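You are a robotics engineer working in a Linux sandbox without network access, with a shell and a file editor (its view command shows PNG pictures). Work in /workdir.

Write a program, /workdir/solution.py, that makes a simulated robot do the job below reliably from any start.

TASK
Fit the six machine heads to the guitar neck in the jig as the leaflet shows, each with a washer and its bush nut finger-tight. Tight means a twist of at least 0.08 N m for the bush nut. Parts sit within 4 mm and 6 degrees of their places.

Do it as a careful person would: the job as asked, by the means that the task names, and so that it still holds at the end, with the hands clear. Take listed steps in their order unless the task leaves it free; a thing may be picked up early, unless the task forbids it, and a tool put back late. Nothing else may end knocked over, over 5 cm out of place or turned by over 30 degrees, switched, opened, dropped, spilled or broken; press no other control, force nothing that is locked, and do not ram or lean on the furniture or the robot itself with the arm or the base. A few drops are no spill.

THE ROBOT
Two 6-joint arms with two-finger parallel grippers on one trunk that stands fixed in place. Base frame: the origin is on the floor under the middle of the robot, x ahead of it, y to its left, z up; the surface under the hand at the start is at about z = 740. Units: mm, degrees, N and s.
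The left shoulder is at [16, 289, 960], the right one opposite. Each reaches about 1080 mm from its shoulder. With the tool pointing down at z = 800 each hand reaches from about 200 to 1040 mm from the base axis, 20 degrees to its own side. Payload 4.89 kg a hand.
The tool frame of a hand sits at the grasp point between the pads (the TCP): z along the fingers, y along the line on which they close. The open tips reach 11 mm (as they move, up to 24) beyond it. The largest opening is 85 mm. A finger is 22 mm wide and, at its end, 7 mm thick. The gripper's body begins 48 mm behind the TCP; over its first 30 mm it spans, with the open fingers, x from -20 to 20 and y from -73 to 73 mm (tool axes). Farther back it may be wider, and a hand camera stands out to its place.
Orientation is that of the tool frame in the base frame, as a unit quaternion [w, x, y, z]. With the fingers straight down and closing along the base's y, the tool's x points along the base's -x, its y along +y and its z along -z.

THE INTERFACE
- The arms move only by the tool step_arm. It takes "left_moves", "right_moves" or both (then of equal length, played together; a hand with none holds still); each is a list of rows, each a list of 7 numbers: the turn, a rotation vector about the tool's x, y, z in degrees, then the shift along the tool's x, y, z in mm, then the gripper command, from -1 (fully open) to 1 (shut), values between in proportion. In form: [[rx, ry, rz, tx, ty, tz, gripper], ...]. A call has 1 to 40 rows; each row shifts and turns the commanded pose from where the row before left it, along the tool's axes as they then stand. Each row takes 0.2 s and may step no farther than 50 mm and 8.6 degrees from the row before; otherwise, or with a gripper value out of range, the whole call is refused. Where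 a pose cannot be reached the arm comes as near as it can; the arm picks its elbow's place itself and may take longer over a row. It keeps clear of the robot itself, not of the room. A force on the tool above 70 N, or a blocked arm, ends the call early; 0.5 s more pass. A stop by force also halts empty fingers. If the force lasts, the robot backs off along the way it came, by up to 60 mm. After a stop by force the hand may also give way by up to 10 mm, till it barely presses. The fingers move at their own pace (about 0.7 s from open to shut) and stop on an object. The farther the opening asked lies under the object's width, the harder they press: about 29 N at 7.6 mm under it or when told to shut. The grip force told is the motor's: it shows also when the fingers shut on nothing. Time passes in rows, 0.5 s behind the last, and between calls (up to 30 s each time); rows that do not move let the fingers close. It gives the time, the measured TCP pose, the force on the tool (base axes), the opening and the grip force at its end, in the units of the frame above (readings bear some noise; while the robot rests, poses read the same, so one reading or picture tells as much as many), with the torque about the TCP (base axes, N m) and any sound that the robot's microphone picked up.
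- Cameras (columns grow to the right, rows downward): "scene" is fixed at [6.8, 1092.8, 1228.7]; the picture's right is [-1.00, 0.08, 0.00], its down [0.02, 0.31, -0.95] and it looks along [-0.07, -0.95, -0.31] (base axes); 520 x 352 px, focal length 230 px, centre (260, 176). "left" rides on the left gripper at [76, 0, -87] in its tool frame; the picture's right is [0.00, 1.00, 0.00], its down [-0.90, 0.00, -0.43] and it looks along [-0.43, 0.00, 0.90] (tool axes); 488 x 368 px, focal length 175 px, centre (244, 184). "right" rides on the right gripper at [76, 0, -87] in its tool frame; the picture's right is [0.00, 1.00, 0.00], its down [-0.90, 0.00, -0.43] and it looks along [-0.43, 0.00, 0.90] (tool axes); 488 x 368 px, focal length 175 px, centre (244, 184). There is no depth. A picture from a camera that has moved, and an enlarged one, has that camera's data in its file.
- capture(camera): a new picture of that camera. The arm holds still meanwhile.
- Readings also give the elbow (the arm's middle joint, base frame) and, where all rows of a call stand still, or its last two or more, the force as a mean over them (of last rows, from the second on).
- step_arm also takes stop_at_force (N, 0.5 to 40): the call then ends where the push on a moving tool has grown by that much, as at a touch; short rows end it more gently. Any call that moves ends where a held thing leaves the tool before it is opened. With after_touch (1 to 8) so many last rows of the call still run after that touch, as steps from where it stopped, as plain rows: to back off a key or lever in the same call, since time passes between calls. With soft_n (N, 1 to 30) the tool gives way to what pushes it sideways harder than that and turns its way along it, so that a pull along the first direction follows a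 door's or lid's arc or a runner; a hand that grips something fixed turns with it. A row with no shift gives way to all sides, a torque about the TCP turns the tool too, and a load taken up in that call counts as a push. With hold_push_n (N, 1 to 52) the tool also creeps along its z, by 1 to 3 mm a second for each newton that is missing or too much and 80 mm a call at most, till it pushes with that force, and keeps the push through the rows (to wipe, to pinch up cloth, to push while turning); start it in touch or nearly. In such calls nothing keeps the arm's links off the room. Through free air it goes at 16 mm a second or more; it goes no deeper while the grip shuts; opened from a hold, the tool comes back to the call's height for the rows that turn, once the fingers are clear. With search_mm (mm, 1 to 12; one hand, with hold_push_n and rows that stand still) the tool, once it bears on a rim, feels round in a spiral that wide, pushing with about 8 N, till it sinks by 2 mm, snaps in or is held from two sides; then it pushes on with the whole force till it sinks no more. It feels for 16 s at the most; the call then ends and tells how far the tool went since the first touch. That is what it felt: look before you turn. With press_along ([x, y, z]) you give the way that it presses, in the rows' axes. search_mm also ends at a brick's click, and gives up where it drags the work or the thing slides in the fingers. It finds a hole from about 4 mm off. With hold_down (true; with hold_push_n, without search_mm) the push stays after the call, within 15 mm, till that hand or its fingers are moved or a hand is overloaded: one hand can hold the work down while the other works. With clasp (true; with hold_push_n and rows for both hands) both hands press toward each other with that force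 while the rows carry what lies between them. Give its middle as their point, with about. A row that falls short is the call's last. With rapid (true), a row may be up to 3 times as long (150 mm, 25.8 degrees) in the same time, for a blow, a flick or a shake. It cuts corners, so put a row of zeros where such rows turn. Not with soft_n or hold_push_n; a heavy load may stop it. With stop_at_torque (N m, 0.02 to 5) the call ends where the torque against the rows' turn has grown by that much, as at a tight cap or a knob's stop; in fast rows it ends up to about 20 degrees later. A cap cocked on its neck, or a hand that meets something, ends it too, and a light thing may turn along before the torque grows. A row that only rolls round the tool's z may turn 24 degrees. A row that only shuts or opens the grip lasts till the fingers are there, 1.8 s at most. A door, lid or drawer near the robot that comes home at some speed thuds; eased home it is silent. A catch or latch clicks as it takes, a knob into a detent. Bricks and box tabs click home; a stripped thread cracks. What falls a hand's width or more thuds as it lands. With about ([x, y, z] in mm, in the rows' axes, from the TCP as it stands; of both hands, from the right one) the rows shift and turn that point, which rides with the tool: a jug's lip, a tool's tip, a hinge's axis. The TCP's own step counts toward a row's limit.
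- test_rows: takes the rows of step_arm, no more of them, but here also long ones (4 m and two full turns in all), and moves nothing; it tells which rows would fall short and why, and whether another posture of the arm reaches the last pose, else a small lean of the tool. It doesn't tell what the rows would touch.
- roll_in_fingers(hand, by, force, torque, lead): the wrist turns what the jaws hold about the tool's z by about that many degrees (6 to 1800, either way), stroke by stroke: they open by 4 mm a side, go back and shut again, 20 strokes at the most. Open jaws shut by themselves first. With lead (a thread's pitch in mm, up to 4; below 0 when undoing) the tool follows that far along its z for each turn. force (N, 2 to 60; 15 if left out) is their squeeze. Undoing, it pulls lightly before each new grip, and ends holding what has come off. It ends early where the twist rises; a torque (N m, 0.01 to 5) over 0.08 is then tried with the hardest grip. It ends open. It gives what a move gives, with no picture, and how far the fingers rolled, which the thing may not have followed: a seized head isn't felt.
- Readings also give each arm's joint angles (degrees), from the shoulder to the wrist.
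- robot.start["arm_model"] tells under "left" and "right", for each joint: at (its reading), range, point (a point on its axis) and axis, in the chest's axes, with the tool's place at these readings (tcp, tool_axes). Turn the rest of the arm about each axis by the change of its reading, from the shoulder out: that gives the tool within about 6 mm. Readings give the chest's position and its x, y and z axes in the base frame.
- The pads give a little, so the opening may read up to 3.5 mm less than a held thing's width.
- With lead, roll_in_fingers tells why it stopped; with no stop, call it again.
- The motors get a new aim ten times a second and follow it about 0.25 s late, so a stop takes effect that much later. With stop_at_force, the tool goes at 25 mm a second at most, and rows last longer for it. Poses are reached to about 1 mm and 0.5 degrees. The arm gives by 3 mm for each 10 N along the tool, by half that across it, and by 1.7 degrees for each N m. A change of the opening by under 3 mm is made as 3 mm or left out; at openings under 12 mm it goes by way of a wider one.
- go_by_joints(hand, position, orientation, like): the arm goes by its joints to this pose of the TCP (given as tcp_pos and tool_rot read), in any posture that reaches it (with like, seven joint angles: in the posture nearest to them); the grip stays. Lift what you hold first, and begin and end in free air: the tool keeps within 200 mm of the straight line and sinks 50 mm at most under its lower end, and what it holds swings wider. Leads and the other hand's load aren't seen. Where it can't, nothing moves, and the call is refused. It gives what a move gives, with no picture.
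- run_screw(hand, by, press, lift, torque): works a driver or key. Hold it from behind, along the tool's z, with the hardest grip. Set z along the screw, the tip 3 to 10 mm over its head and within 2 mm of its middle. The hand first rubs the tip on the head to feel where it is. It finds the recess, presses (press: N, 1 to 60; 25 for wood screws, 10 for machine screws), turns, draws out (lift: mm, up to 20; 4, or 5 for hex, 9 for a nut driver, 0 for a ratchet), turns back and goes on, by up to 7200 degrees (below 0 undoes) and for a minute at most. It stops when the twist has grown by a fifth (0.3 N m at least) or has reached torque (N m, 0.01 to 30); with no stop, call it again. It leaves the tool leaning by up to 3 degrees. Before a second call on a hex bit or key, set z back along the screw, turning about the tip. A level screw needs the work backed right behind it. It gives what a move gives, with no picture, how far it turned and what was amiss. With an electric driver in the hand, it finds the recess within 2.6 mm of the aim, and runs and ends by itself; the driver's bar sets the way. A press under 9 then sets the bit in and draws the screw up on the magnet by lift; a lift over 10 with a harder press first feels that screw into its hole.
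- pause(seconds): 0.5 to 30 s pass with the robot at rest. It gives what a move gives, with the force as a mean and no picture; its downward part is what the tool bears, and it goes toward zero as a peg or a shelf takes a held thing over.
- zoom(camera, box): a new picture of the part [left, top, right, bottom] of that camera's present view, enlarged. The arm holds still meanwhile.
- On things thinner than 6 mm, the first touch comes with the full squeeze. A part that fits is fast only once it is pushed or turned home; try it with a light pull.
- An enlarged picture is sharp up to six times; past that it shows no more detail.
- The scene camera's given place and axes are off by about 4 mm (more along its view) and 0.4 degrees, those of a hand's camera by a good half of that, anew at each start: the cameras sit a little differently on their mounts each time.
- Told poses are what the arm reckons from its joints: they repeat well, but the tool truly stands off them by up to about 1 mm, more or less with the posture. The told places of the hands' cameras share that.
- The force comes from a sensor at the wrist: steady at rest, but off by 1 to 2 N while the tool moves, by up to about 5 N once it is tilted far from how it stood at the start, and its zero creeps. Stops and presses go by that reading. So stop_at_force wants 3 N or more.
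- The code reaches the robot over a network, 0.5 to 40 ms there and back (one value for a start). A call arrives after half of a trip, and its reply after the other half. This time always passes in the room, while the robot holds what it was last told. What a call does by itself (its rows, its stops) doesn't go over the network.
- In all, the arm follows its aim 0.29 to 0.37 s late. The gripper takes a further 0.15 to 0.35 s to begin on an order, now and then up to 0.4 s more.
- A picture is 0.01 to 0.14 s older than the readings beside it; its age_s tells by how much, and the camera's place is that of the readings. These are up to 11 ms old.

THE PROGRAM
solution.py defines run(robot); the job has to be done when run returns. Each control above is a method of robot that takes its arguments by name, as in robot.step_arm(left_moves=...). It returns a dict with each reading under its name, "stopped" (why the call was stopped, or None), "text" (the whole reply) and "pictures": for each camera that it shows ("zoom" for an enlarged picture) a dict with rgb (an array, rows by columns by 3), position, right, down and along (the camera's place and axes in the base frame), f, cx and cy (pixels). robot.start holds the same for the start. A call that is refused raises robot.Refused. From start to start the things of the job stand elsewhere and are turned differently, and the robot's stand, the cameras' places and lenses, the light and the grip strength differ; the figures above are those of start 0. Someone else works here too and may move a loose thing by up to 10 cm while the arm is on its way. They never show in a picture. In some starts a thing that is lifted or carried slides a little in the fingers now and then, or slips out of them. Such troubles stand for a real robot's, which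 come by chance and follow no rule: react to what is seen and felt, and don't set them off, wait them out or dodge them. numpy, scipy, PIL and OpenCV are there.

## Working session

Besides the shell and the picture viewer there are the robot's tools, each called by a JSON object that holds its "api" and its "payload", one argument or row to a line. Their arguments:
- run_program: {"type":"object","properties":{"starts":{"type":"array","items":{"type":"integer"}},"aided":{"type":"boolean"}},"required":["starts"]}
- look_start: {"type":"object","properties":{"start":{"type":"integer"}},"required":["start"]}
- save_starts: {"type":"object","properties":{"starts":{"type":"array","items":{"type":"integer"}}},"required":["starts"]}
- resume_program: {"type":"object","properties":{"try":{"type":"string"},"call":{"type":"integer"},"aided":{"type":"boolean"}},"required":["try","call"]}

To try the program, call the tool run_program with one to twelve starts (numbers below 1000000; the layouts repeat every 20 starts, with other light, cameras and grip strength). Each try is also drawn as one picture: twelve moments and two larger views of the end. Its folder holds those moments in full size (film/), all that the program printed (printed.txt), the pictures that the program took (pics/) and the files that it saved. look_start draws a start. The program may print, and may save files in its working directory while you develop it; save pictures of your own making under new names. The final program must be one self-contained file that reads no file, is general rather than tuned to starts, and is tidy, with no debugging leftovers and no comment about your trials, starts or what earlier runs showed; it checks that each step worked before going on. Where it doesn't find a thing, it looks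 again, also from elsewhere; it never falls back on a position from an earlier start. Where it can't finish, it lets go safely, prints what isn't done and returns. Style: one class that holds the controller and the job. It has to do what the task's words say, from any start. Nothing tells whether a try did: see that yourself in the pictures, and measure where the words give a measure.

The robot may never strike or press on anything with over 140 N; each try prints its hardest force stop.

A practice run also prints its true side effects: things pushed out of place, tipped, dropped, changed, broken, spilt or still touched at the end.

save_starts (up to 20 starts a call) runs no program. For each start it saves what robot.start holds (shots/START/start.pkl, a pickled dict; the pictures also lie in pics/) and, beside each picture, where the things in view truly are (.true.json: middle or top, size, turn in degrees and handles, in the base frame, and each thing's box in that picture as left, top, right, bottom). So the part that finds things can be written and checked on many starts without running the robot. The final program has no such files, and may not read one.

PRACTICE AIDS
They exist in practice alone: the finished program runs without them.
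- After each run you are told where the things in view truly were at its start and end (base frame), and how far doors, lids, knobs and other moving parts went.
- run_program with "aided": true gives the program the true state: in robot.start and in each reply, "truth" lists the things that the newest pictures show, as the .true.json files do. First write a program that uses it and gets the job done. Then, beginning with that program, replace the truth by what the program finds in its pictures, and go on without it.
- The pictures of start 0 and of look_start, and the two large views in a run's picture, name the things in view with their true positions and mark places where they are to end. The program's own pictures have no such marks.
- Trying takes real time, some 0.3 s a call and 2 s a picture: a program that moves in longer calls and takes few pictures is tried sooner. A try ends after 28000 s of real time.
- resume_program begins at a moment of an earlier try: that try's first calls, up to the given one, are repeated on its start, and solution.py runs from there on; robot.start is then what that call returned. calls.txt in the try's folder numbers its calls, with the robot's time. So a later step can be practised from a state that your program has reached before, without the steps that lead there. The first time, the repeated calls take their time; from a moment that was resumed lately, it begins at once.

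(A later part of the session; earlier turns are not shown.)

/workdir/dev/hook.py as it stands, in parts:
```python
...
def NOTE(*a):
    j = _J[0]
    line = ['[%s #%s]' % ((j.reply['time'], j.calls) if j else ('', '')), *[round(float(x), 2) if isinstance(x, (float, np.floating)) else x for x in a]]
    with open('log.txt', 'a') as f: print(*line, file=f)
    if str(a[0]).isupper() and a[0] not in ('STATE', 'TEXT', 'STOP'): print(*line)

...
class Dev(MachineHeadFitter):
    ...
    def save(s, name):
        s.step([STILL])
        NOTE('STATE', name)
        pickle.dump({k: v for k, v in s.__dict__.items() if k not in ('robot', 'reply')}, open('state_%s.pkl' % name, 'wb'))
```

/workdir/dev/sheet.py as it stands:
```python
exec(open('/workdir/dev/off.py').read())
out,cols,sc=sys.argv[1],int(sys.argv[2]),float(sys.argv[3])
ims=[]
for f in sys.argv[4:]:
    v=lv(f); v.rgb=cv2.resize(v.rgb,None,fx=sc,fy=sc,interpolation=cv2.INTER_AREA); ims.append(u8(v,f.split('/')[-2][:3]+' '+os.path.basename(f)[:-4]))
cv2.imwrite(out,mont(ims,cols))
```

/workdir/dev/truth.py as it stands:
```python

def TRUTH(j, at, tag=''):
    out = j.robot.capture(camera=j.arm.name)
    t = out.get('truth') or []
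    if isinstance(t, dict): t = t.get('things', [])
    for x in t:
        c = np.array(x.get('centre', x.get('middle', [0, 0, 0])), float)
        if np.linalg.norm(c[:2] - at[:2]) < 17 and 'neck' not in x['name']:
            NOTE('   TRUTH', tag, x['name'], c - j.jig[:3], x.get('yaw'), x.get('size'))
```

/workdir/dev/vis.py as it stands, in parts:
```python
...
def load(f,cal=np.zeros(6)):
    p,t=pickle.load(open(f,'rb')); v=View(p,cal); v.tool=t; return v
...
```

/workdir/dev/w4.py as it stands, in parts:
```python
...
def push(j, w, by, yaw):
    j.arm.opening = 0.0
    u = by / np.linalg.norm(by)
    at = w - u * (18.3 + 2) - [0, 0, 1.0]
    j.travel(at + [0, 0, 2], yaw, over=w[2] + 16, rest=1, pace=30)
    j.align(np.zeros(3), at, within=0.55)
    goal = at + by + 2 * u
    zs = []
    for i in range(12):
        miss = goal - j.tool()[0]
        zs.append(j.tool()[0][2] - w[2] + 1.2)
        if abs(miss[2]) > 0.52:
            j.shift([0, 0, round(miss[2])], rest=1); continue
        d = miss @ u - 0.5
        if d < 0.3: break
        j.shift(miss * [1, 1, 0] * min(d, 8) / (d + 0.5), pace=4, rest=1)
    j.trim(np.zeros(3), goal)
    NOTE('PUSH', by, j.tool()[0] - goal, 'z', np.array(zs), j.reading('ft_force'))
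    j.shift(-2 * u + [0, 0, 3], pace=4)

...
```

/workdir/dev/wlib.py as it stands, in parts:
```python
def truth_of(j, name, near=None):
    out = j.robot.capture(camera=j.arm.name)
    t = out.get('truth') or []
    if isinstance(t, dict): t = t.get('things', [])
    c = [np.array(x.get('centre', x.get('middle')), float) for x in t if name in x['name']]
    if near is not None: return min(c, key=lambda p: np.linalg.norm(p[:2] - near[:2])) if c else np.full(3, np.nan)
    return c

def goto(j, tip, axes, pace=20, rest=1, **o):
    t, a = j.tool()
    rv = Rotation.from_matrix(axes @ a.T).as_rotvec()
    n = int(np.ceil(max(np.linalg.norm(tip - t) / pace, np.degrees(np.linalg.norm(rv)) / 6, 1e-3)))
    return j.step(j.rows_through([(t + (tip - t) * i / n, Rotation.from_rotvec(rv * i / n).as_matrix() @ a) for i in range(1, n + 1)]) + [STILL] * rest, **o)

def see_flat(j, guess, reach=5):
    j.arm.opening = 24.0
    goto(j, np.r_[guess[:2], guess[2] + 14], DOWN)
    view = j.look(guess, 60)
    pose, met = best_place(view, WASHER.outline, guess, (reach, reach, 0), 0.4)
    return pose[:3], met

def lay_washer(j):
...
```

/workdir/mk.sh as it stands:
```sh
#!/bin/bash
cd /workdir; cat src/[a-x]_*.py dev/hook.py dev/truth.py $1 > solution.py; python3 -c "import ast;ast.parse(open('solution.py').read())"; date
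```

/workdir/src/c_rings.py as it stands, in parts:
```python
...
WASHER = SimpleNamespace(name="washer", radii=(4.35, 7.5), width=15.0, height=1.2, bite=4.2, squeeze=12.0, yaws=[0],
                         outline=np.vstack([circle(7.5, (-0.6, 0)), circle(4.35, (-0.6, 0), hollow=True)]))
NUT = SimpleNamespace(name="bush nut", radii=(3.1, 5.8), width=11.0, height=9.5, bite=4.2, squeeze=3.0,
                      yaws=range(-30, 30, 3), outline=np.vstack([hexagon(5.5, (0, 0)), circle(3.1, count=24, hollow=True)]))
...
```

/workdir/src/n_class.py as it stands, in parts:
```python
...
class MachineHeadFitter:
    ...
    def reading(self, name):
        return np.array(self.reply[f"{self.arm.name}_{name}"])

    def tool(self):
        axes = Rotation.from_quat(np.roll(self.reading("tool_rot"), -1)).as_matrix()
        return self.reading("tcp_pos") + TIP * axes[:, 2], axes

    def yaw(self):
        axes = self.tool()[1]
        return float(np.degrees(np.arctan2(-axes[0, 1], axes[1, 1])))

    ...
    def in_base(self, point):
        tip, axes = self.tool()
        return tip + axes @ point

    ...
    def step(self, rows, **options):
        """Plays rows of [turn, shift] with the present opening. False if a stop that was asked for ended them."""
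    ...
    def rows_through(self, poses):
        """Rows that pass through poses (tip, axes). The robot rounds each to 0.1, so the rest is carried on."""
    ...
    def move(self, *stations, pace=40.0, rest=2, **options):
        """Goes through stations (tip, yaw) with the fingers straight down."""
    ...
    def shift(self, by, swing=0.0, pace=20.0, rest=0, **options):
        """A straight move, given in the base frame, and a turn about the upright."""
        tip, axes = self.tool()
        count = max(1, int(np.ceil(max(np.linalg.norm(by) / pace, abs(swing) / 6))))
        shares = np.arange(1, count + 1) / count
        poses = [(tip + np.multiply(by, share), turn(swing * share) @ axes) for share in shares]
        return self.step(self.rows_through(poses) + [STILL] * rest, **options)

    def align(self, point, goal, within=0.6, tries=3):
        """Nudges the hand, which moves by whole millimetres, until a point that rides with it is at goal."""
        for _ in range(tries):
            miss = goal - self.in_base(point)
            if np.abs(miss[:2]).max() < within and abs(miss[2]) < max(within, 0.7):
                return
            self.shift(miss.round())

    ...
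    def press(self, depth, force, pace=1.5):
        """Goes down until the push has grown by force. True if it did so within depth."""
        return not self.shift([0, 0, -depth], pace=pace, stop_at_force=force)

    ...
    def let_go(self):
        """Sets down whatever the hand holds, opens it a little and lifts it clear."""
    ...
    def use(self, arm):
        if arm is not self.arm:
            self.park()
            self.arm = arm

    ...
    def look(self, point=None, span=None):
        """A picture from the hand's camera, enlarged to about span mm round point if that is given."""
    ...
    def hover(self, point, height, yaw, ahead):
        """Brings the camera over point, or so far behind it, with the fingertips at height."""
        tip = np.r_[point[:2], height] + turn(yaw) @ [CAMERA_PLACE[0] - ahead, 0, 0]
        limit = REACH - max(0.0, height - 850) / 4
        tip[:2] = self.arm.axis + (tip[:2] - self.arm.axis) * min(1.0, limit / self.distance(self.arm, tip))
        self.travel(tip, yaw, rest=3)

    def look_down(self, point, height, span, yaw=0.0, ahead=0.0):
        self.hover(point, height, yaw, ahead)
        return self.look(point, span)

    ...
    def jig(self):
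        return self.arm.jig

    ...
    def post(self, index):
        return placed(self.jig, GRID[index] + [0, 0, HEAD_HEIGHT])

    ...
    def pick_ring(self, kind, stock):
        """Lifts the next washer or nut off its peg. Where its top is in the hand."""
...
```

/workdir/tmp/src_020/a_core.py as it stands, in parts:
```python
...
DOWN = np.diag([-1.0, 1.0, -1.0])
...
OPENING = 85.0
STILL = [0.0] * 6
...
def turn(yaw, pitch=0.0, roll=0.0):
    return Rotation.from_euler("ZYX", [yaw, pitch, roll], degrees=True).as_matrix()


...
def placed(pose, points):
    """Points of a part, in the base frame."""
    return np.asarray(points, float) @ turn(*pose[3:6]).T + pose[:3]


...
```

{"api": "run_program", "payload": {
  "starts": [0],
  "aided": true
}}

```text
start 0: the program ran to its end; ended at 58 s after 40 calls; force stops 0; side effects: none; picture: runs/029_start0/film.png
truly, at the start (base frame, mm): guitar neck middle [692.0, -105.0, 779.0], turned -92.0 degrees; machine head middle [386.0, -199.0, 759.0], turned 177.0 degrees; washer middle [392.0, 129.0, 757.0], turned -90.0 degrees; machine head middle [440.0, -165.0, 759.0], turned 153.0 degrees; washer middle [392.0, 87.0, 757.0], turned -90.0 degrees; machine head middle [397.0, -285.0, 759.0], turned -164.0 degrees; washer middle [392.0, 45.0, 757.0], turned -90.0 degrees; machine head middle [409.0, -471.0, 759.0], turned -40.0 degrees; washer middle [392.0, 3.0, 757.0], turned -90.0 degrees; machine head middle [415.0, -347.0, 759.0], turned 95.0 degrees; washer middle [392.0, -39.0, 757.0], turned -90.0 degrees; machine head middle [434.0, -399.0, 759.0], turned 82.0 degrees; washer middle [392.0, -81.0, 757.0], turned -90.0 degrees; bush nut middle [426.0, 129.0, 753.0], turned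 -90.0 degrees; bush nut middle [426.0, 87.0, 753.0], turned -90.0 degrees; bush nut middle [426.0, 45.0, 753.0], turned -90.0 degrees
truly, at the end (base frame, mm): guitar neck middle [692.0, -105.0, 779.0], turned -92.0 degrees; machine head middle [386.0, -199.0, 759.0], turned 177.0 degrees; machine head middle [440.0, -165.0, 759.0], turned 153.0 degrees; washer middle [392.0, 87.0, 757.0], turned -90.0 degrees; machine head middle [397.0, -285.0, 759.0], turned -164.0 degrees; washer middle [391.0, 46.0, 757.0], turned -66.0 degrees; machine head middle [409.0, -471.0, 759.0], turned -40.0 degrees; washer middle [407.0, 24.0, 749.0], turned -90.0 degrees; machine head middle [415.0, -347.0, 759.0], turned 95.0 degrees; washer middle [392.0, -39.0, 757.0], turned -90.0 degrees; machine head middle [434.0, -399.0, 759.0], turned 82.0 degrees; washer middle [392.0, -81.0, 757.0], turned -90.0 degrees; bush nut middle [425.0, 129.0, 753.0], turned -90.0 degrees; bush nut middle [426.0, 87.0, 753.0], turned -90.0 degrees; bush nut middle [426.0, 45.0, 753.0], turned -90.0 degrees; bush nut middle [426.0, 3.0, 753.0], turned -90.0 degrees
[37.5 #23] BOARD 7.7
[42.4 #27] SEE 28.9 0.99 0.02 [-139.09  -32.74   -2.8 ] 0.0
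[54.1 #37] PUSH [-24.9   0.    0. ] [-0.54 -0.41  0.62] z [0.5 0.7 0.9 0.7 0.4 0.4 0.6] [1.5 0.4 3.5]
[57.5 #40] SEE 8.15 0.1 0.96 [-161.19  -24.74   -2.8 ] 0.0
```

```bash
cd /workdir && ls runs/029_start0 runs/029_start0/film; cat runs/029_start0/calls.txt | tail -20 | cut -c1-200; python3 dev/sheet.py tmp/s.png 2 1 runs/029_start0/v027* runs/029_start0/v040*; cat dev/w1.py | sed -n 1,60p
```

```text
runs/029_start0:
calls.txt
film
film.png
log.txt
pics
printed.txt
solution.py
v002_find_jig.pkl
v006_calibrate.pkl
v008_calibrate.pkl
v010_calibrate.pkl
v012_calibrate.pkl
v014_calibrate.pkl
v016_survey_rings.pkl
v018_pick_ring.pkl
v027_see_over.pkl
v040_see_over.pkl

runs/029_start0/film:
00_0s.png
01_7s.png
02_12s.png
03_18s.png
04_24s.png
05_30s.png
06_30s.png
07_36s.png
08_42s.png
09_48s.png
10_53s.png
11_58s.png
21 34.4 s step_arm
22 36.0 s step_arm
23 37.5 s step_arm
24 38.7 s step_arm
25 39.5 s step_arm
26 42.4 s step_arm
27 42.4 s zoom
28 44.3 s step_arm
29 45.1 s step_arm
30 46.6 s step_arm
31 48.0 s step_arm
32 49.0 s step_arm
33 50.4 s step_arm
34 51.4 s step_arm
35 52.4 s step_arm
36 53.3 s step_arm
37 54.1 s step_arm
38 54.9 s step_arm
39 57.5 s step_arm
40 57.5 s zoom
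def truth_of(j, name, near=None):
    out = j.robot.capture(camera=j.arm.name)
    t = out.get('truth') or []
    if isinstance(t, dict): t = t.get('things', [])
    c = [np.array(x.get('centre', x.get('middle')), float) for x in t if name in x['name']]
    if near is not None and c: return min(c, key=lambda p: np.linalg.norm(p[:2] - near[:2]))
    return c

def see_flat(j, guess, reach=5):
    j.arm.opening = 24.0
    j.travel(np.r_[guess[:2], guess[2] + 12], 0, over=guess[2] + 12)
    view = j.look(guess, 60)
    pose, met = best_place(view, WASHER.outline, guess, (reach, reach, 0), 0.4)
    return pose[:3], met

def run(robot):
    j = Dev(robot); j.arm = j.left
    j.find_jig(); j.calibrate()
    stock = []
    point = j.pick_ring(WASHER, stock)
    spot = placed(j.jig, (-130, 190, -12))
    j.travel(spot + [0, 0, 6], 0)
    j.press(8, 3); NOTE('BENCH', j.tool()[0][2] - j.bench)
    j.grip(24.0); j.shift([0, 0, 10])
    j.save('flat')
    w = spot + [0, 0, 1.2]
    for force in (0, 4):
      for opening in (15.0, 14.6, 14.2, 13.8, 13.4, 13.0, 12.0):
        w, met = see_flat(j, w)
        j.arm.opening = 20.0
        j.move((np.r_[w[:2], j.bench + 1], 0), pace=8, rest=0)
        j.align(np.zeros(3), np.r_[w[:2], j.bench + 1]); j.trim(np.zeros(3), np.r_[w[:2], j.bench + 1])
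        f0 = j.reading('ft_force')[2]
        j.shift([0, 0, round(j.bench - 0.5 - force * 0.3 - j.tool()[0][2])], rest=2)
        z1, f1 = j.tool()[0][2] - j.bench, j.reading('ft_force')[2] - f0
        j.grip(opening); j.step([STILL] * 3)
        z2, f2, wd, gf = j.tool()[0][2] - j.bench, j.reading('ft_force')[2] - f0, j.reading('gripper_width'), j.reading('gripper_force')
        j.look(w, 50)
        try: j.shift([0, 0, 8], pace=2, rest=1)
        except Mishap as m: NOTE('LEFT', m)
        NOTE('TRY', force, opening, met, 'down', z1, f1, 'shut', z2, f2, wd, gf, 'up', j.reading('gripper_width'), j.reading('gripper_force'), truth_of(j, 'washer', w) - w)
        j.shift([0, 0, -5], pace=2)
        j.grip(24.0)
```

View /workdir/tmp/s.png

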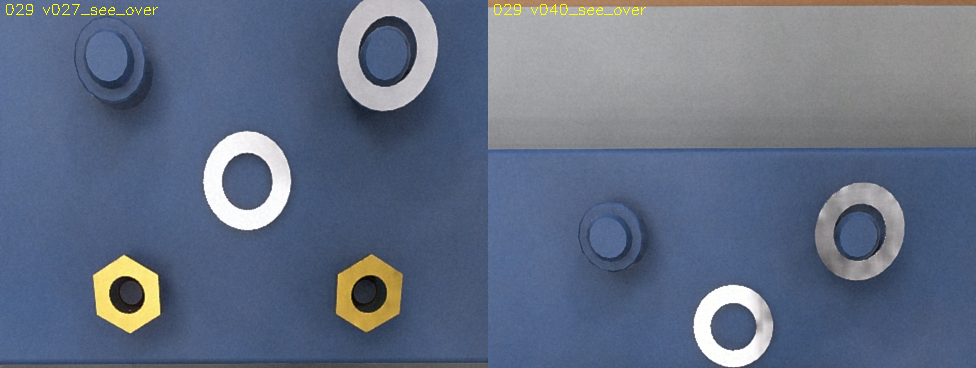

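```bash
cd /workdir && cat dev/wlib.py > dev/w5.py && cat >> dev/w5.py <<'EOF'

def run(robot):
    j = Dev(robot)
    w = lay_washer(j)
    j.save('flat')
    # name, opening, tilt about y, start offset, way, force
    X, Y = np.array([1., 0, 0]), np.array([0, 1., 0])
    tests = [('side', 0, 0, -21 * X, X, 2), ('side', 0, 0, 21 * X, -X, 5), ('outer', 0, 0, -18 * Y, Y, 2), ('outer', 0, 0, 18 * Y, -Y, 5),
             ('pad', 40, 0, 10 * Y, Y, 2), ('pad', 40, 0, -10 * Y, -Y, 5),
             ('top', 0, 0, 0 * X, X, 2), ('top', 0, 0, 0 * X, -X, 5), ('top', 0, 0, 0 * X, Y, 10), ('top', 0, 0, 0 * X, -Y, 20),
             ('tilt', 0, 20, -10 * X, X, 2), ('tilt', 0, 20, 10 * X, -X, 2), ('toptilt', 0, 20, 5.5 * X, X, 3)]
    for name, opening, tilt, off, way, force in tests:
        w, met = see_flat(j, w, 8)
        if met < 0.6:
            t = truth_of(j, 'washer', w); NOTE('LOST', met, t); w, met = see_flat(j, np.r_[t[:2], w[2]])
        j.arm.opening = float(opening)
        axes = turn(0, tilt) @ DOWN
        low = np.array([-11.0 if tilt else 0, 0, 0])
        spot = np.r_[w[:2], j.bench + 2] + off
        goto(j, spot + [0, 0, 6] - axes @ low, axes, rest=3)
        goto(j, spot - axes @ low, axes, pace=6)
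        f0 = j.reading('ft_force')
        along = list(j.tool()[1].T @ [0, 0, -1])
        j.step([STILL] * 4, hold_push_n=force, press_along=along)
        p1, f1 = j.in_base(low) - np.r_[w[:2], j.bench], j.reading('ft_force') - f0
        d = list(j.tool()[1].T @ way * 2)
        j.step([[0, 0, 0, *d]] * 8, hold_push_n=force, press_along=along)
        p2, f2 = j.in_base(low) - np.r_[w[:2], j.bench], j.reading('ft_force') - f0
        j.shift([0, 0, 12])
        t = truth_of(j, 'washer', w)
        w2, met = see_flat(j, np.r_[t[:2], w[2]], 3)
        NOTE('TRY', name, force, 'down', p1, f1, 'end', p2, f2, 'moved', w2 - w, met)
        w = w2
EOF
./mk.sh dev/w5.py
```

```text
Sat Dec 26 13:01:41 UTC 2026
```

{"api": "run_program", "payload": {
  "starts": [0],
  "aided": true
}}

```text
start 0: the program ran to its end; ended at 171 s after 156 calls; force stops 0; side effects: none; picture: runs/030_start0/film.png
truly, at the start (base frame, mm): guitar neck middle [692.0, -105.0, 779.0], turned -92.0 degrees; machine head middle [386.0, -199.0, 759.0], turned 177.0 degrees; washer middle [392.0, 129.0, 757.0], turned -90.0 degrees; machine head middle [440.0, -165.0, 759.0], turned 153.0 degrees; washer middle [392.0, 87.0, 757.0], turned -90.0 degrees; machine head middle [397.0, -285.0, 759.0], turned -164.0 degrees; washer middle [392.0, 45.0, 757.0], turned -90.0 degrees; machine head middle [409.0, -471.0, 759.0], turned -40.0 degrees; washer middle [392.0, 3.0, 757.0], turned -90.0 degrees; machine head middle [415.0, -347.0, 759.0], turned 95.0 degrees; washer middle [392.0, -39.0, 757.0], turned -90.0 degrees; machine head middle [434.0, -399.0, 759.0], turned 82.0 degrees; washer middle [392.0, -81.0, 757.0], turned -90.0 degrees; bush nut middle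 [426.0, 129.0, 753.0], turned -90.0 degrees; bush nut middle [426.0, 87.0, 753.0], turned -90.0 degrees; bush nut middle [426.0, 45.0, 753.0], turned -90.0 degrees
truly, at the end (base frame, mm): guitar neck middle [692.0, -105.0, 779.0], turned -92.0 degrees; machine head middle [386.0, -199.0, 759.0], turned 177.0 degrees; washer middle [392.0, 129.0, 757.0], turned -90.0 degrees; machine head middle [440.0, -165.0, 759.0], turned 153.0 degrees; washer middle [392.0, 87.0, 757.0], turned -90.0 degrees; machine head middle [397.0, -285.0, 759.0], turned -164.0 degrees; washer middle [392.0, 45.0, 757.0], turned -90.0 degrees; machine head middle [409.0, -471.0, 759.0], turned -40.0 degrees; washer middle [392.0, 3.0, 757.0], turned -90.0 degrees; machine head middle [415.0, -347.0, 759.0], turned 95.0 degrees; washer middle [392.0, -39.0, 757.0], turned -90.0 degrees; machine head middle [434.0, -399.0, 759.0], turned 82.0 degrees; washer middle [417.0, 233.0, 741.0], turned -97.0 degrees; bush nut middle [426.0, 129.0, 753.0], turned -90.0 degrees; bush nut middle [426.0, 87.0, 753.0], turned -90.0 degrees; bush nut middle [426.0, 45.0, 753.0], turned -90.0 degrees
[53.5 #36] TRY side 2 down [-20.17   0.53  -0.1 ] [ 0.1 -0.3  0. ] end [-4.07 -0.17 -0.8 ] [-0.2 -0.6  1.1] moved [14.23 -0.07  0.  ] 0.98
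[63.7 #46] TRY side 5 down [21.5  -0.05 -0.8 ] [-1.5  0.4  8.7] end [ 6.05  0.35 -0.8 ] [0.4 0.6 3.6] moved [-12.8  -0.3   0. ] 0.98
[72.9 #56] TRY outer 2 down [ -0.1 -17.9   1.5] [-0.1 -0.1 -0.1] end [-0.65 -1.5   0.5 ] [-0.5 -0.7  0.4] moved [-0.2  7.9  0. ] 0.98
[82.3 #66] TRY outer 5 down [ 0.7 18.  -0.5] [-1.5  0.3  6.3] end [ 0.7   2.35 -0.6 ] [-0.4  1.9  3. ] moved [  0. -12.   0.] 0.98
[91.9 #76] TRY pad 2 down [-0.1  10.25  0.6 ] [ 0.2  0.3 -0.2] end [ 0.5  25.85 -0.9 ] [-1.1 -0.5  3. ] moved [0.3 6.1 0. ] 0.98
[101.3 #86] TRY pad 5 down [-0.4  -9.95 -2.  ] [-0.8 -0.4  3.4] end [ -0.3 -25.2  -2.1] [0.  1.6 2.9] moved [ -0.8 -12.    0. ] 0.98
[111.3 #96] TRY top 2 down [-0.2 -0.1  0.9] [0.1 0.1 0.2] end [15.95  0.2   0.4 ] [-1.6 -0.2  2.3] moved [1.5 0.3 0. ] 0.98
[120.6 #106] TRY top 5 down [-0.1  0.1  0.4] [-2.7  1.4  8.2] end [-15.5    0.25   0.5 ] [2.2 0.4 5.3] moved [-8.1  0.5  0. ] 0.98
[129.8 #116] TRY top 10 down [ 0.35 -0.2   0.3 ] [-1.6  0.7  9. ] end [ 0.15 14.75  0.3 ] [-0.7 -2.9  9.5] moved [ 2.  10.3  0. ] 0.98
[139.6 #126] TRY top 20 down [ 0.25 -0.05  0.3 ] [-3.7  1.5 18. ] end [  1.45 -14.3    0.6 ] [-0.3  6.2 18.6] moved [  1.9 -13.1   0. ] 0.98
[150.1 #136] TRY tilt 2 down [-9.89 -0.28  1.  ] [ 0.2 -0.4  0. ] end [ 5.41 -0.58  0.2 ] [-0.8 -0.2  2.7] moved [3.5 0.4 0. ] 0.98
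[160.7 #146] TRY tilt 2 down [10.72 -0.44  0.7 ] [ 0.4  0.3 -0.2] end [-5.58 -0.04  0.7 ] [0.4 0.1 0. ] moved [-2.5  0.3  0. ] 0.98
[171.1 #156] TRY toptilt 3 down [ 5.92 -0.88  1.4 ] [ 0.2 -0.4  0.5] end [21.72 -0.68 -0.6 ] [-0.6 -0.7  3.3] moved [-0.1 -0.1  0. ] 0.98
```

```bash
cd /workdir && python3 - <<'EOF'
s=open('dev/w4.py').read()
s=s.replace("""    j.align(np.zeros(3), at, within=0.55)
    goal = at""","""    j.align(np.zeros(3), at + [0, 0, 1.5], within=0.55)
    j.press(5, 3, pace=0.7); floor = j.tool()[0][2]; at[2] = floor + 0.3
    NOTE('FLOOR', floor - j.bench, j.reading('ft_force'))
    j.shift([0, 0, 1], rest=1)
    goal = at""").replace("zs.append(j.tool()[0][2] - w[2] + 1.2)","zs.append(j.tool()[0][2] - floor)")
open('dev/w4.py','w').write(s)
EOF
./mk.sh dev/w4.py
```

```text
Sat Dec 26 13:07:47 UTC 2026
```

{"api": "run_program", "payload": {
  "starts": [0],
  "aided": true
}}

```text
start 0: the program ran to its end; ended at 172 s after 131 calls; force stops 0; side effects: none; picture: runs/031_start0/film.png
truly, at the start (base frame, mm): guitar neck middle [692.0, -105.0, 779.0], turned -92.0 degrees; machine head middle [386.0, -199.0, 759.0], turned 177.0 degrees; washer middle [392.0, 129.0, 757.0], turned -90.0 degrees; machine head middle [440.0, -165.0, 759.0], turned 153.0 degrees; washer middle [392.0, 87.0, 757.0], turned -90.0 degrees; machine head middle [397.0, -285.0, 759.0], turned -164.0 degrees; washer middle [392.0, 45.0, 757.0], turned -90.0 degrees; machine head middle [409.0, -471.0, 759.0], turned -40.0 degrees; washer middle [392.0, 3.0, 757.0], turned -90.0 degrees; machine head middle [415.0, -347.0, 759.0], turned 95.0 degrees; washer middle [392.0, -39.0, 757.0], turned -90.0 degrees; machine head middle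 [434.0, -399.0, 759.0], turned 82.0 degrees; washer middle [392.0, -81.0, 757.0], turned -90.0 degrees; bush nut middle [426.0, 129.0, 753.0], turned -90.0 degrees; bush nut middle [426.0, 87.0, 753.0], turned -90.0 degrees; bush nut middle [426.0, 45.0, 753.0], turned -90.0 degrees
truly, at the end (base frame, mm): guitar neck middle [692.0, -105.0, 779.0], turned -92.0 degrees; machine head middle [386.0, -199.0, 759.0], turned 177.0 degrees; washer middle [391.0, 130.0, 757.0], turned -90.0 degrees; machine head middle [440.0, -165.0, 759.0], turned 153.0 degrees; washer middle [391.0, 87.0, 757.0], turned -90.0 degrees; machine head middle [397.0, -285.0, 759.0], turned -164.0 degrees; washer middle [390.0, 46.0, 757.0], turned -64.0 degrees; machine head middle [409.0, -471.0, 759.0], turned -40.0 degrees; washer middle [385.0, 24.0, 749.0], turned -68.0 degrees; machine head middle [415.0, -347.0, 759.0], turned 95.0 degrees; washer middle [391.0, -38.0, 757.0], turned -90.0 degrees; machine head middle [434.0, -399.0, 759.0], turned 82.0 degrees; washer middle [391.0, -80.0, 757.0], turned -90.0 degrees; bush nut middle [425.0, 129.0, 753.0], turned -90.0 degrees; bush nut middle [425.0, 87.0, 753.0], turned -90.0 degrees; bush nut middle [425.0, 46.0, 753.0], turned -90.0 degrees
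[37.6 #23] BOARD 7.8
[42.9 #27] SEE 27.5 0.99 0.02 [-140.49  -32.9    -2.8 ] 0.0
[47.1 #29] FLOOR 7.3 [-0.2  0.3  1. ]
[57.0 #38] PUSH [-23.5   0.    0. ] [-0.11 -0.22  0.11] z [1.  0.2 0.  0.1 0.1 0.  0.2] [ 0.6 -0.1  0.3]
[60.5 #41] SEE 5.55 0.99 0.94 [-164.39  -32.2    -2.8 ] 0.0
[64.9 #44] FLOOR 7.2 [0.4 0.1 0.8]
[69.6 #49] PUSH [-1.55  0.    0.  ] [-0.32  0.28 -0.2 ] z [1.2 0.2 0.2] [ 0.8  0.8 -0.1]
[73.0 #52] SEE 3.5 0.99 0.95 [-166.44  -32.3    -2.8 ] 0.0
[83.2 #59] PINCH 3.5 [-14.67  -0.14  -4.95] 12.1 0.0 up 12.1 0.1 [ 1.33  1.38 -0.4 ]
[88.1 #64] SEE 4.9 0.99 0.94 [-165.04  -31.2    -2.8 ] 0.0
[92.7 #67] FLOOR 7.2 [ 0.3 -0.6  0.9]
[97.4 #72] PUSH [-1.9  0.   0. ] [-0.   -0.08  0.01] z [1.2 0.1 0.1] [0.3 0.5 1.4]
[100.8 #75] SEE 3.27 0.99 0.95 [-166.74  -31.2    -2.8 ] 0.0
[111.8 #83] PINCH 3.27 [-14.41   0.07  -5.44] 12.1 0.1 up 12.1 0.0 [ 0.63 -0.72 -0.4 ]
[116.7 #88] SEE 3.47 0.99 0.96 [-166.24  -31.5    -2.8 ] 0.0
[120.7 #90] FLOOR 7.2 [ 0.5 -0.1  1.1]
[124.8 #94] PUSH [-1.47  0.    0.  ] [ 0.11 -0.12 -0.1 ] z [ 1.2  0.1 -0.   0.2] [0.8 0.2 0.6]
[128.2 #97] SEE 2.37 0.99 0.93 [-167.42  -31.5    -2.8 ] 0.0
[138.9 #104] PINCH 2.37 [-13.53   0.18  -4.22] 12.1 0.1 up 12.1 0.0 [ 5.31 -1.42 -0.4 ]
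[143.8 #109] SEE 7.72 0.99 0.95 [-161.92  -33.1    -2.8 ] 0.0
[147.5 #111] FLOOR 7.3 [0.3 0.7 0.7]
[153.4 #117] PUSH [-6.52  0.    0.  ] [-0.27 -0.32 -0.3 ] z [ 1.1 -0.1 -0.1  0. ] [0.5 0.1 0.2]
[156.8 #120] SEE 1.45 0.99 0.92 [-168.34  -33.3    -2.8 ] 0.0
[166.3 #126] PINCH 1.45 [-12.67  -0.16  -4.8 ] 13.6 18.1 up 13.6 17.8 [ 0.23 -0.62  8.6 ]
```

```bash
cd /workdir && grep STATE runs/02[01]_*/log.txt | grep -E "fit_neck|set_up" ; python3 -c "
import json,glob
d=json.load(open(glob.glob('shots/0/pics/*left.true.json')[0]))
print(d if not isinstance(d,dict) else {k:(v if k!='things' else v[:4]) for k,v in d.items()})" | cut -c1-1500
cat > dev/drop.py <<'EOF'

def things(j):
    out = j.robot.capture(camera=j.arm.name)
    t = out.get('truth') or []
    return t.get('things', []) if isinstance(t, dict) else t

def drop_on_way(j, top, share, pace=15, wide=7, over=None):
    """Carries the held part toward top and opens the fingers at that share of the level leg."""
    over = over or j.clear
    here = j.tool()[0]
    j.move((np.r_[here[:2], over], j.yaw()), pace=pace, rest=0)
    a, b = j.tool()[0], np.r_[top[:2], over]
    n = int(np.ceil(np.linalg.norm(b - a) / pace))
    k = int(round(share * n))
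    rows = j.rows_through([(a + (b - a) * i / n, j.tool()[1]) for i in range(1, min(n, k + 2) + 1)])
    g0 = 1 - 2 * j.arm.opening / OPENING
    j.arm.opening = float(j.reading('gripper_width') + wide); g1 = 1 - 2 * j.arm.opening / OPENING
    moves = [[*map(float, r), g1 if i >= k - 2 else g0] for i, r in enumerate(rows)] + [[0] * 6 + [g1]] * 2
    j.reply = j.robot.step_arm(**{j.arm.name + '_moves': moves})
    return a + (b - a) * k / n
EOF
cat dev/drop.py > dev/d1.py; cat >> dev/d1.py <<'EOF'

def run(robot):
    j = Dev(robot, STATE)
    j.use(j.left)
    rng = np.random.default_rng(SEED)
    def shots():
        j.arm.opening = OPENING
        j.look_down(placed(j.jig, (-60, 0, 0)), j.jig[2] + 110, 330)
        for x in (-130, -70, 0):
            for y in (-60, 40):
                j.look_down(placed(j.jig, (x, y, 0)), j.clear, 150)
    shots()
    for kind in (WASHER, NUT):
        stock = []
        for i, share in enumerate(rng.permutation(6)):
            try:
                j.pick_ring(kind, stock)
                at = drop_on_way(j, j.post(i), (share + rng.random()) / 6)
                NOTE('DROP', kind.name, at - j.jig[:3])
            except Mishap as m:
                NOTE('OOPS', m); j.let_go()
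    shots()
    j.look_down(placed(j.jig, (-60, 0, 0)), j.jig[2] + 110, 330)
    for x in things(j):
        if x['name'] in ('washer', 'bush nut'): NOTE('AT', x['name'], np.array(x.get('centre', x.get('middle'))) - j.jig[:3], x.get('size'))
EOF
(echo; echo "STATE='/workdir/runs/021_start11/state_fit_neck.pkl'; SEED=1"; cat dev/d1.py) > tmp/main.py; ./mk.sh tmp/main.py
```

```text
runs/021_start10/log.txt:[58.6 #31] STATE set_up
runs/021_start10/log.txt:[214.2 #126] STATE fit_neck
runs/021_start11/log.txt:[61.4 #31] STATE set_up
runs/021_start11/log.txt:[221.8 #127] STATE fit_neck
runs/021_start12/log.txt:[59.0 #31] STATE set_up
runs/021_start12/log.txt:[214.7 #128] STATE fit_neck
runs/021_start13/log.txt:[62.0 #31] STATE set_up
runs/021_start13/log.txt:[248.4 #140] STATE fit_neck
runs/021_start14/log.txt:[59.6 #31] STATE set_up
runs/021_start14/log.txt:[209.2 #121] STATE fit_neck
runs/021_start8/log.txt:[59.3 #31] STATE set_up
runs/021_start8/log.txt:[264.2 #148] STATE fit_neck
{'time_s': 0.0, 'things': [{'name': 'guitar neck', 'centre': [692.0, -105.0, 779.0], 'size': [625.0, 80.0, 27.0], 'yaw': -92.0, 'tilt': 0, 'foot_top_z': [766.0, 793.0], 'box': [0, 197, 288, 234]}, {'name': 'machine head', 'centre': [386.0, -199.0, 759.0], 'size': [27.0, 47.0, 38.0], 'yaw': 177.0, 'tilt': 0, 'foot_top_z': [740.0, 778.0], 'box': [17, 24, 58, 49]}, {'name': 'washer', 'centre': [392.0, 129.0, 757.0], 'size': [15.0, 15.0, 1.0], 'yaw': -90.0, 'tilt': 0, 'foot_top_z': [756.0, 757.0], 'box': [248, 32, 258, 45]}, {'name': 'machine head', 'centre': [440.0, -165.0, 759.0], 'size': [27.0, 47.0, 38.0], 'yaw': 153.0, 'tilt': 0, 'foot_top_z': [740.0, 778.0], 'box': [58, 63, 92, 93]}]}
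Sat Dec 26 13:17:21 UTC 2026
```

{"api": "resume_program", "payload": {
  "try": "021_start11",
  "call": 127,
  "aided": true
}}

```text
start 11: the program ran to its end; ended at 398 s after 126 calls; force stops 0; side effects: none; picture: runs/032_start11/film.png
truly, at the start (base frame, mm): guitar neck middle [793.0, 51.0, 779.0], turned -85.0 degrees; machine head middle [469.0, -17.0, 759.0], turned 11.0 degrees; washer middle [518.0, 292.0, 757.0], turned -98.0 degrees; machine head middle [505.0, -93.0, 759.0], turned -139.0 degrees; washer middle [512.0, 251.0, 757.0], turned -98.0 degrees; machine head middle [477.0, -311.0, 759.0], turned 177.0 degrees; washer middle [506.0, 209.0, 757.0], turned -98.0 degrees; machine head middle [534.0, -12.0, 759.0], turned -70.0 degrees; washer middle [500.0, 168.0, 757.0], turned -98.0 degrees; machine head middle [532.0, -302.0, 759.0], turned 89.0 degrees; washer middle [494.0, 126.0, 757.0], turned -98.0 degrees; machine head middle [555.0, -203.0, 759.0], turned -143.0 degrees; washer middle [488.0, 84.0, 757.0], turned -98.0 degrees; bush nut middle [552.0, 288.0, 753.0], turned -98.0 degrees; bush nut middle [546.0, 246.0, 753.0], turned -98.0 degrees; bush nut middle [540.0, 204.0, 753.0], turned -98.0 degrees
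truly, at the end (base frame, mm): guitar neck middle [647.0, -30.0, 777.0], turned -90.0 degrees; machine head middle [686.0, 248.0, 771.0], turned -90.0 degrees; washer middle [572.0, 276.0, 741.0], turned -90.0 degrees; machine head middle [686.0, 162.0, 771.0], turned -91.0 degrees; washer middle [600.0, 235.0, 759.0], turned 34.0 degrees; machine head middle [608.0, 208.0, 771.0], turned 90.0 degrees; washer middle [517.0, 212.0, 753.0], turned -93.0 degrees; machine head middle [686.0, 205.0, 771.0], turned -91.0 degrees; washer middle [557.0, 164.0, 741.0], turned -35.0 degrees; machine head middle [608.0, 165.0, 771.0], turned 90.0 degrees; washer middle [510.0, 133.0, 749.0], turned -95.0 degrees; machine head middle [608.0, 251.0, 771.0], turned 90.0 degrees; washer middle [611.0, 194.0, 778.0], turned -97.0 degrees; bush nut middle [613.0, 179.0, 782.0], turned -98.0 degrees; bush nut middle [568.0, 260.0, 746.0], turned 65.0 degrees; bush nut middle [564.0, 228.0, 747.0], turned -101.0 degrees
[255.5 #152] DROP washer [-28.32  -5.38  51.97]
[265.2 #159] DROP washer [-140.43  -74.7    52.19]
[275.7 #166] DROP washer [-60.21 -41.09  52.  ]
[287.1 #175] DROP washer [-115.86   11.81   51.61]
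[297.9 #182] DROP washer [-39.57   5.56  51.99]
[309.4 #190] DROP washer [-77.56  21.9   52.25]
[323.5 #199] DROP bush nut [-77.67 -73.83  52.27]
[332.5 #205] OOPS stopped in row 4 (left hand): the held thing left the tool; the commanded pose is now the measured one
[345.5 #214] DROP bush nut [-98.68 -43.35  51.64]
[356.6 #221] DROP bush nut [-84.35  10.57  51.86]
[367.9 #228] DROP bush nut [-50.98  13.05  52.13]
[381.1 #236] DROP bush nut [-32.93 -30.56  51.97]
[398.1 #253] AT washer [-75.03  69.41 -11.1 ] [15.0, 15.0, 1.0]
[398.1 #253] AT washer [-47.03  28.41   6.9 ] [15.0, 15.0, 1.0]
[398.1 #253] AT washer [-130.03    5.41    0.9 ] [15.0, 15.0, 1.0]
[398.1 #253] AT washer [-90.03 -42.59 -11.1 ] [15.0, 15.0, 1.0]
[398.1 #253] AT washer [-137.03  -73.59   -3.1 ] [15.0, 15.0, 1.0]
[398.1 #253] AT washer [-36.03 -12.59  25.9 ] [15.0, 15.0, 1.0]
[398.1 #253] AT bush nut [-34.03 -27.59  29.9 ] [11.0, 13.0, 10.0]
[398.1 #253] AT bush nut [-79.03  53.41  -6.1 ] [11.0, 13.0, 10.0]
[398.1 #253] AT bush nut [-83.03  21.41  -5.1 ] [11.0, 13.0, 10.0]
```

```bash
cd /workdir && ls runs/032_start11/*.pkl | tr '\n' ' '; tail -8 runs/032_start11/log.txt; python3 dev/sheet.py tmp/s.png 3 1 $(ls runs/032_start11/v2[3-5]*run.pkl | head -7)
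```

```text
runs/032_start11/v129_shots.pkl runs/032_start11/v131_shots.pkl runs/032_start11/v133_shots.pkl runs/032_start11/v135_shots.pkl runs/032_start11/v137_shots.pkl runs/032_start11/v139_shots.pkl runs/032_start11/v141_shots.pkl runs/032_start11/v143_survey_rings.pkl runs/032_start11/v145_pick_ring.pkl runs/032_start11/v154_pick_ring.pkl runs/032_start11/v161_pick_ring.pkl runs/032_start11/v168_pick_ring.pkl runs/032_start11/v177_pick_ring.pkl runs/032_start11/v184_pick_ring.pkl runs/032_start11/v192_survey_rings.pkl runs/032_start11/v194_pick_ring.pkl runs/032_start11/v201_pick_ring.pkl runs/032_start11/v209_pick_ring.pkl runs/032_start11/v216_pick_ring.pkl runs/032_start11/v223_pick_ring.pkl runs/032_start11/v230_pick_ring.pkl runs/032_start11/v238_shots.pkl runs/032_start11/v240_shots.pkl runs/032_start11/v242_shots.pkl runs/032_start11/v244_shots.pkl runs/032_start11/v246_shots.pkl runs/032_start11/v248_shots.pkl runs/032_start11/v250_shots.pkl runs/032_start11/v252_run.pkl [398.1 #253] AT washer [-47.03  28.41   6.9 ] [15.0, 15.0, 1.0]
[398.1 #253] AT washer [-130.03    5.41    0.9 ] [15.0, 15.0, 1.0]
[398.1 #253] AT washer [-90.03 -42.59 -11.1 ] [15.0, 15.0, 1.0]
[398.1 #253] AT washer [-137.03  -73.59   -3.1 ] [15.0, 15.0, 1.0]
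[398.1 #253] AT washer [-36.03 -12.59  25.9 ] [15.0, 15.0, 1.0]
[398.1 #253] AT bush nut [-34.03 -27.59  29.9 ] [11.0, 13.0, 10.0]
[398.1 #253] AT bush nut [-79.03  53.41  -6.1 ] [11.0, 13.0, 10.0]
[398.1 #253] AT bush nut [-83.03  21.41  -5.1 ] [11.0, 13.0, 10.0]
```

View /workdir/tmp/s.png

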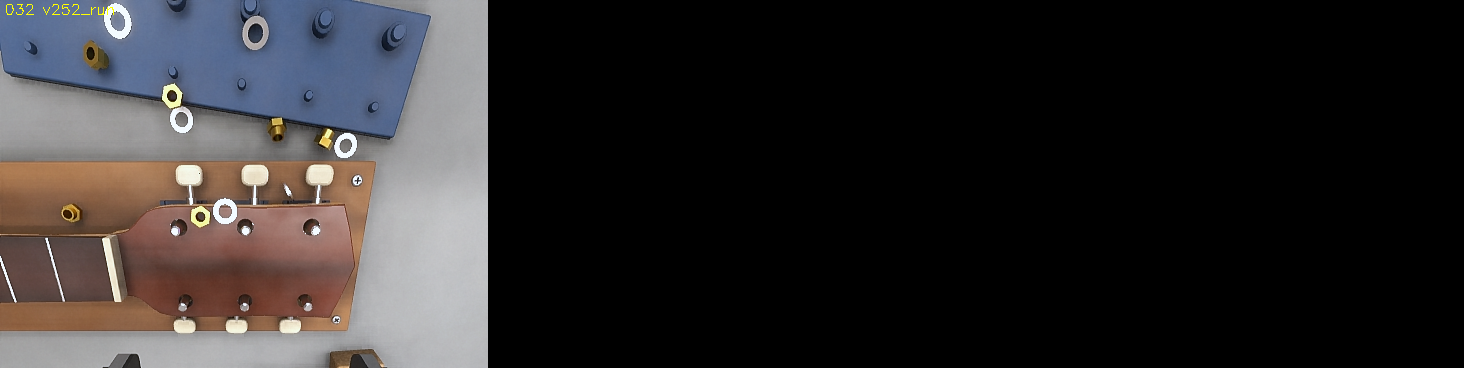

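```bash
cd /workdir && python3 dev/sheet.py tmp/s.png 3 1 $(ls runs/032_start11/v24*shots.pkl runs/032_start11/v250*)
```

```text
(no output)
```

View /workdir/tmp/s.png

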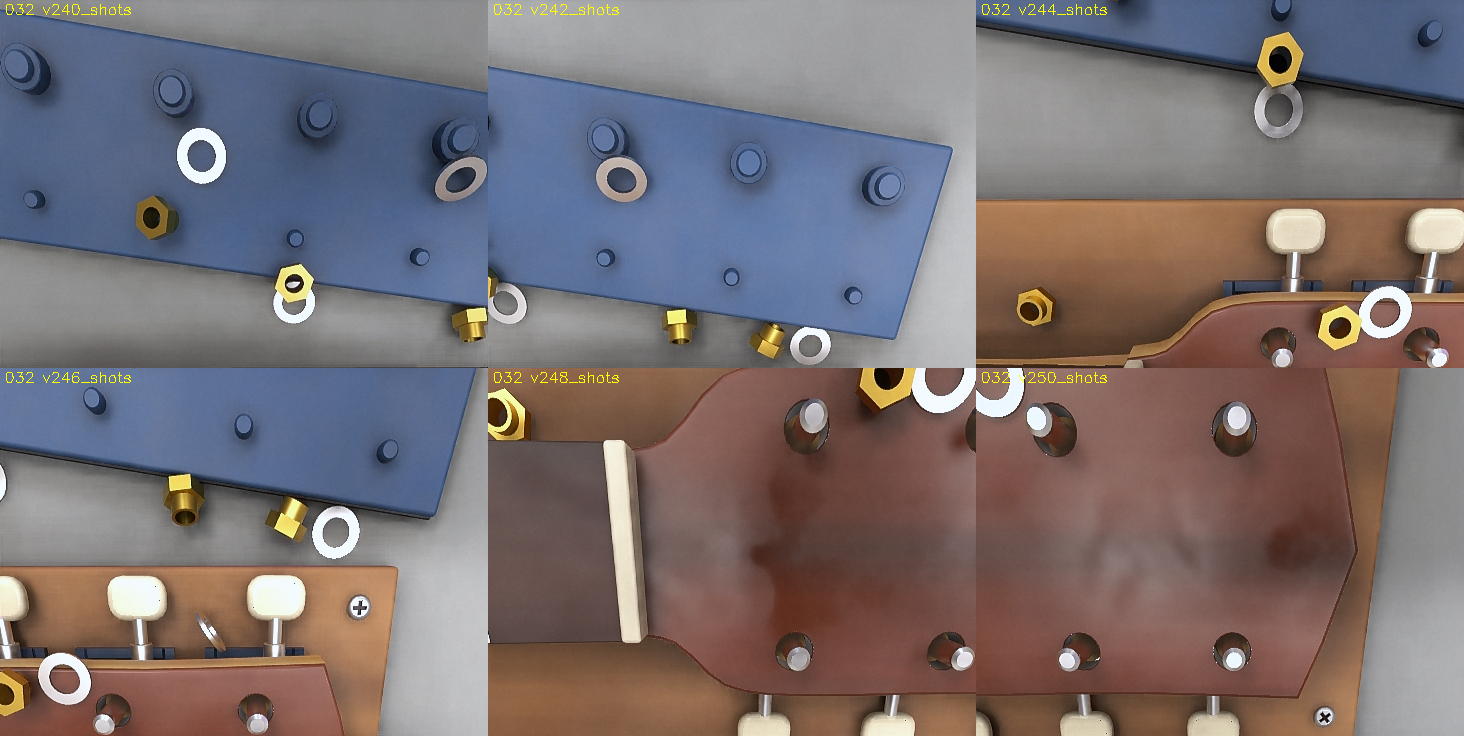

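```bash
cd /workdir && cat dev/drop.py > dev/d2.py; cat >> dev/d2.py <<'EOF'

def wide(j, seen):
    j.arm.opening = OPENING
    spot = placed(j.jig, (-80, 0, 0))
    for dx, dy in ((20, -70), (20, 70), (-60, 0)):
        j.hover(spot + [dx, dy, 0], j.clear + 40, 0, 0)
        j.look(spot, 330)
        for x in things(j):
            if x['name'] in ('washer', 'bush nut'): seen[(x['name'], *np.round(np.array(x['centre']) / 3))] = x

def close(j, p):
    for dx, dy in ((15, -80), (15, 80), (-70, 0)):
        j.hover(p + [dx, dy, 0], j.clear, 0, 0)
        j.look(p, 45)

def run(robot):
    j = Dev(robot, STATE)
    j.use(j.left)
    rng = np.random.default_rng(SEED)
    for kind in (WASHER, NUT):
        stock = []
        for i, share in enumerate(rng.permutation(5)):
            try:
                j.pick_ring(kind, stock)
                at = drop_on_way(j, j.post(i + 1), (share + rng.random()) / 5, pace=PACE)
                NOTE('drop', kind.name, at - j.jig[:3])
            except Mishap as m:
                NOTE('OOPS', m); j.let_go()
    seen = {}
    wide(j, seen)
    out = []
    for x in seen.values():
        p = np.array(x['centre'])
        NOTE('AT', x['name'], p - j.jig[:3], x['tilt'], x['yaw'])
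        out.append((x, j.calls))
        close(j, p)
    pickle.dump(out, open('truth.pkl', 'wb'))
EOF
(echo; echo "STATE='/workdir/runs/021_start14/state_fit_neck.pkl'; SEED=2; PACE=15"; cat dev/d2.py) > tmp/main.py; ./mk.sh tmp/main.py
```

```text
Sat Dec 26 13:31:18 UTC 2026
```

{"api": "resume_program", "payload": {
  "try": "021_start14",
  "call": 121,
  "aided": true
}}

```text
start 14: the program ran to its end; ended at 394 s after 139 calls; force stops 0; side effects: none; picture: runs/033_start14/film.png
truly, at the start (base frame, mm): guitar neck middle [809.0, -167.0, 779.0], turned -89.0 degrees; machine head middle [523.0, -106.0, 759.0], turned 90.0 degrees; washer middle [520.0, 160.0, 757.0], turned -94.0 degrees; machine head middle [530.0, -216.0, 759.0], turned 95.0 degrees; washer middle [517.0, 118.0, 757.0], turned -94.0 degrees; machine head middle [479.0, -288.0, 759.0], turned -144.0 degrees; washer middle [514.0, 76.0, 757.0], turned -94.0 degrees; machine head middle [555.0, -347.0, 759.0], turned 48.0 degrees; washer middle [511.0, 34.0, 757.0], turned -94.0 degrees; machine head middle [516.0, -453.0, 759.0], turned 68.0 degrees; washer middle [508.0, -8.0, 757.0], turned -94.0 degrees; machine head middle [494.0, -387.0, 759.0], turned 14.0 degrees; washer middle [505.0, -49.0, 757.0], turned -94.0 degrees; bush nut middle [554.0, 158.0, 753.0], turned -94.0 degrees; bush nut middle [551.0, 116.0, 753.0], turned -94.0 degrees; bush nut middle [548.0, 74.0, 753.0], turned -94.0 degrees
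truly, at the end (base frame, mm): guitar neck middle [647.0, -180.0, 777.0], turned -90.0 degrees; machine head middle [686.0, 55.0, 771.0], turned -90.0 degrees; washer middle [520.0, 160.0, 757.0], turned -94.0 degrees; machine head middle [607.0, 58.0, 771.0], turned 90.0 degrees; washer middle [574.0, 107.0, 741.0], turned -162.0 degrees; machine head middle [686.0, 98.0, 771.0], turned -90.0 degrees; washer middle [570.0, 80.0, 748.0], turned 10.0 degrees; machine head middle [607.0, 101.0, 771.0], turned 90.0 degrees; washer middle [571.0, 75.0, 741.0], turned 104.0 degrees; machine head middle [686.0, 12.0, 771.0], turned -90.0 degrees; washer middle [630.0, 8.0, 778.0], turned -96.0 degrees; machine head middle [607.0, 15.0, 771.0], turned 90.0 degrees; washer middle [585.0, 0.0, 753.0], turned -93.0 degrees; bush nut middle [554.0, 158.0, 753.0], turned -94.0 degrees; bush nut middle [572.0, 117.0, 745.0], turned -77.0 degrees; bush nut middle [556.0, 72.0, 753.0], turned -86.0 degrees
[333.0 #206] AT washer [-126.89  103.35    5.1 ] 0 -94.0
[339.3 #212] AT washer [-72.89  50.35 -10.9 ] 0 -162.0
[346.3 #218] AT washer [-76.89  23.35  -3.9 ] 90 10.0
[353.0 #224] AT washer [-75.89  18.35 -10.9 ] 180 104.0
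[359.8 #230] AT washer [-16.89 -48.65  26.1 ] 0 -96.0
[366.9 #236] AT washer [-61.89 -56.65   1.1 ] 0 -93.0
[373.5 #242] AT bush nut [-92.89 101.35   1.1 ] 0 -94.0
[379.9 #248] AT bush nut [-74.89  60.35  -6.9 ] 172 -77.0
[386.8 #254] AT bush nut [-90.89  15.35   1.1 ] 0 -86.0
```

```bash
cd /workdir && (echo; echo "STATE='/workdir/runs/021_start12/state_fit_neck.pkl'; SEED=3; PACE=15"; cat dev/d2.py) > tmp/main.py; ./mk.sh tmp/main.py
```

```text
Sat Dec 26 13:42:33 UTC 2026
```

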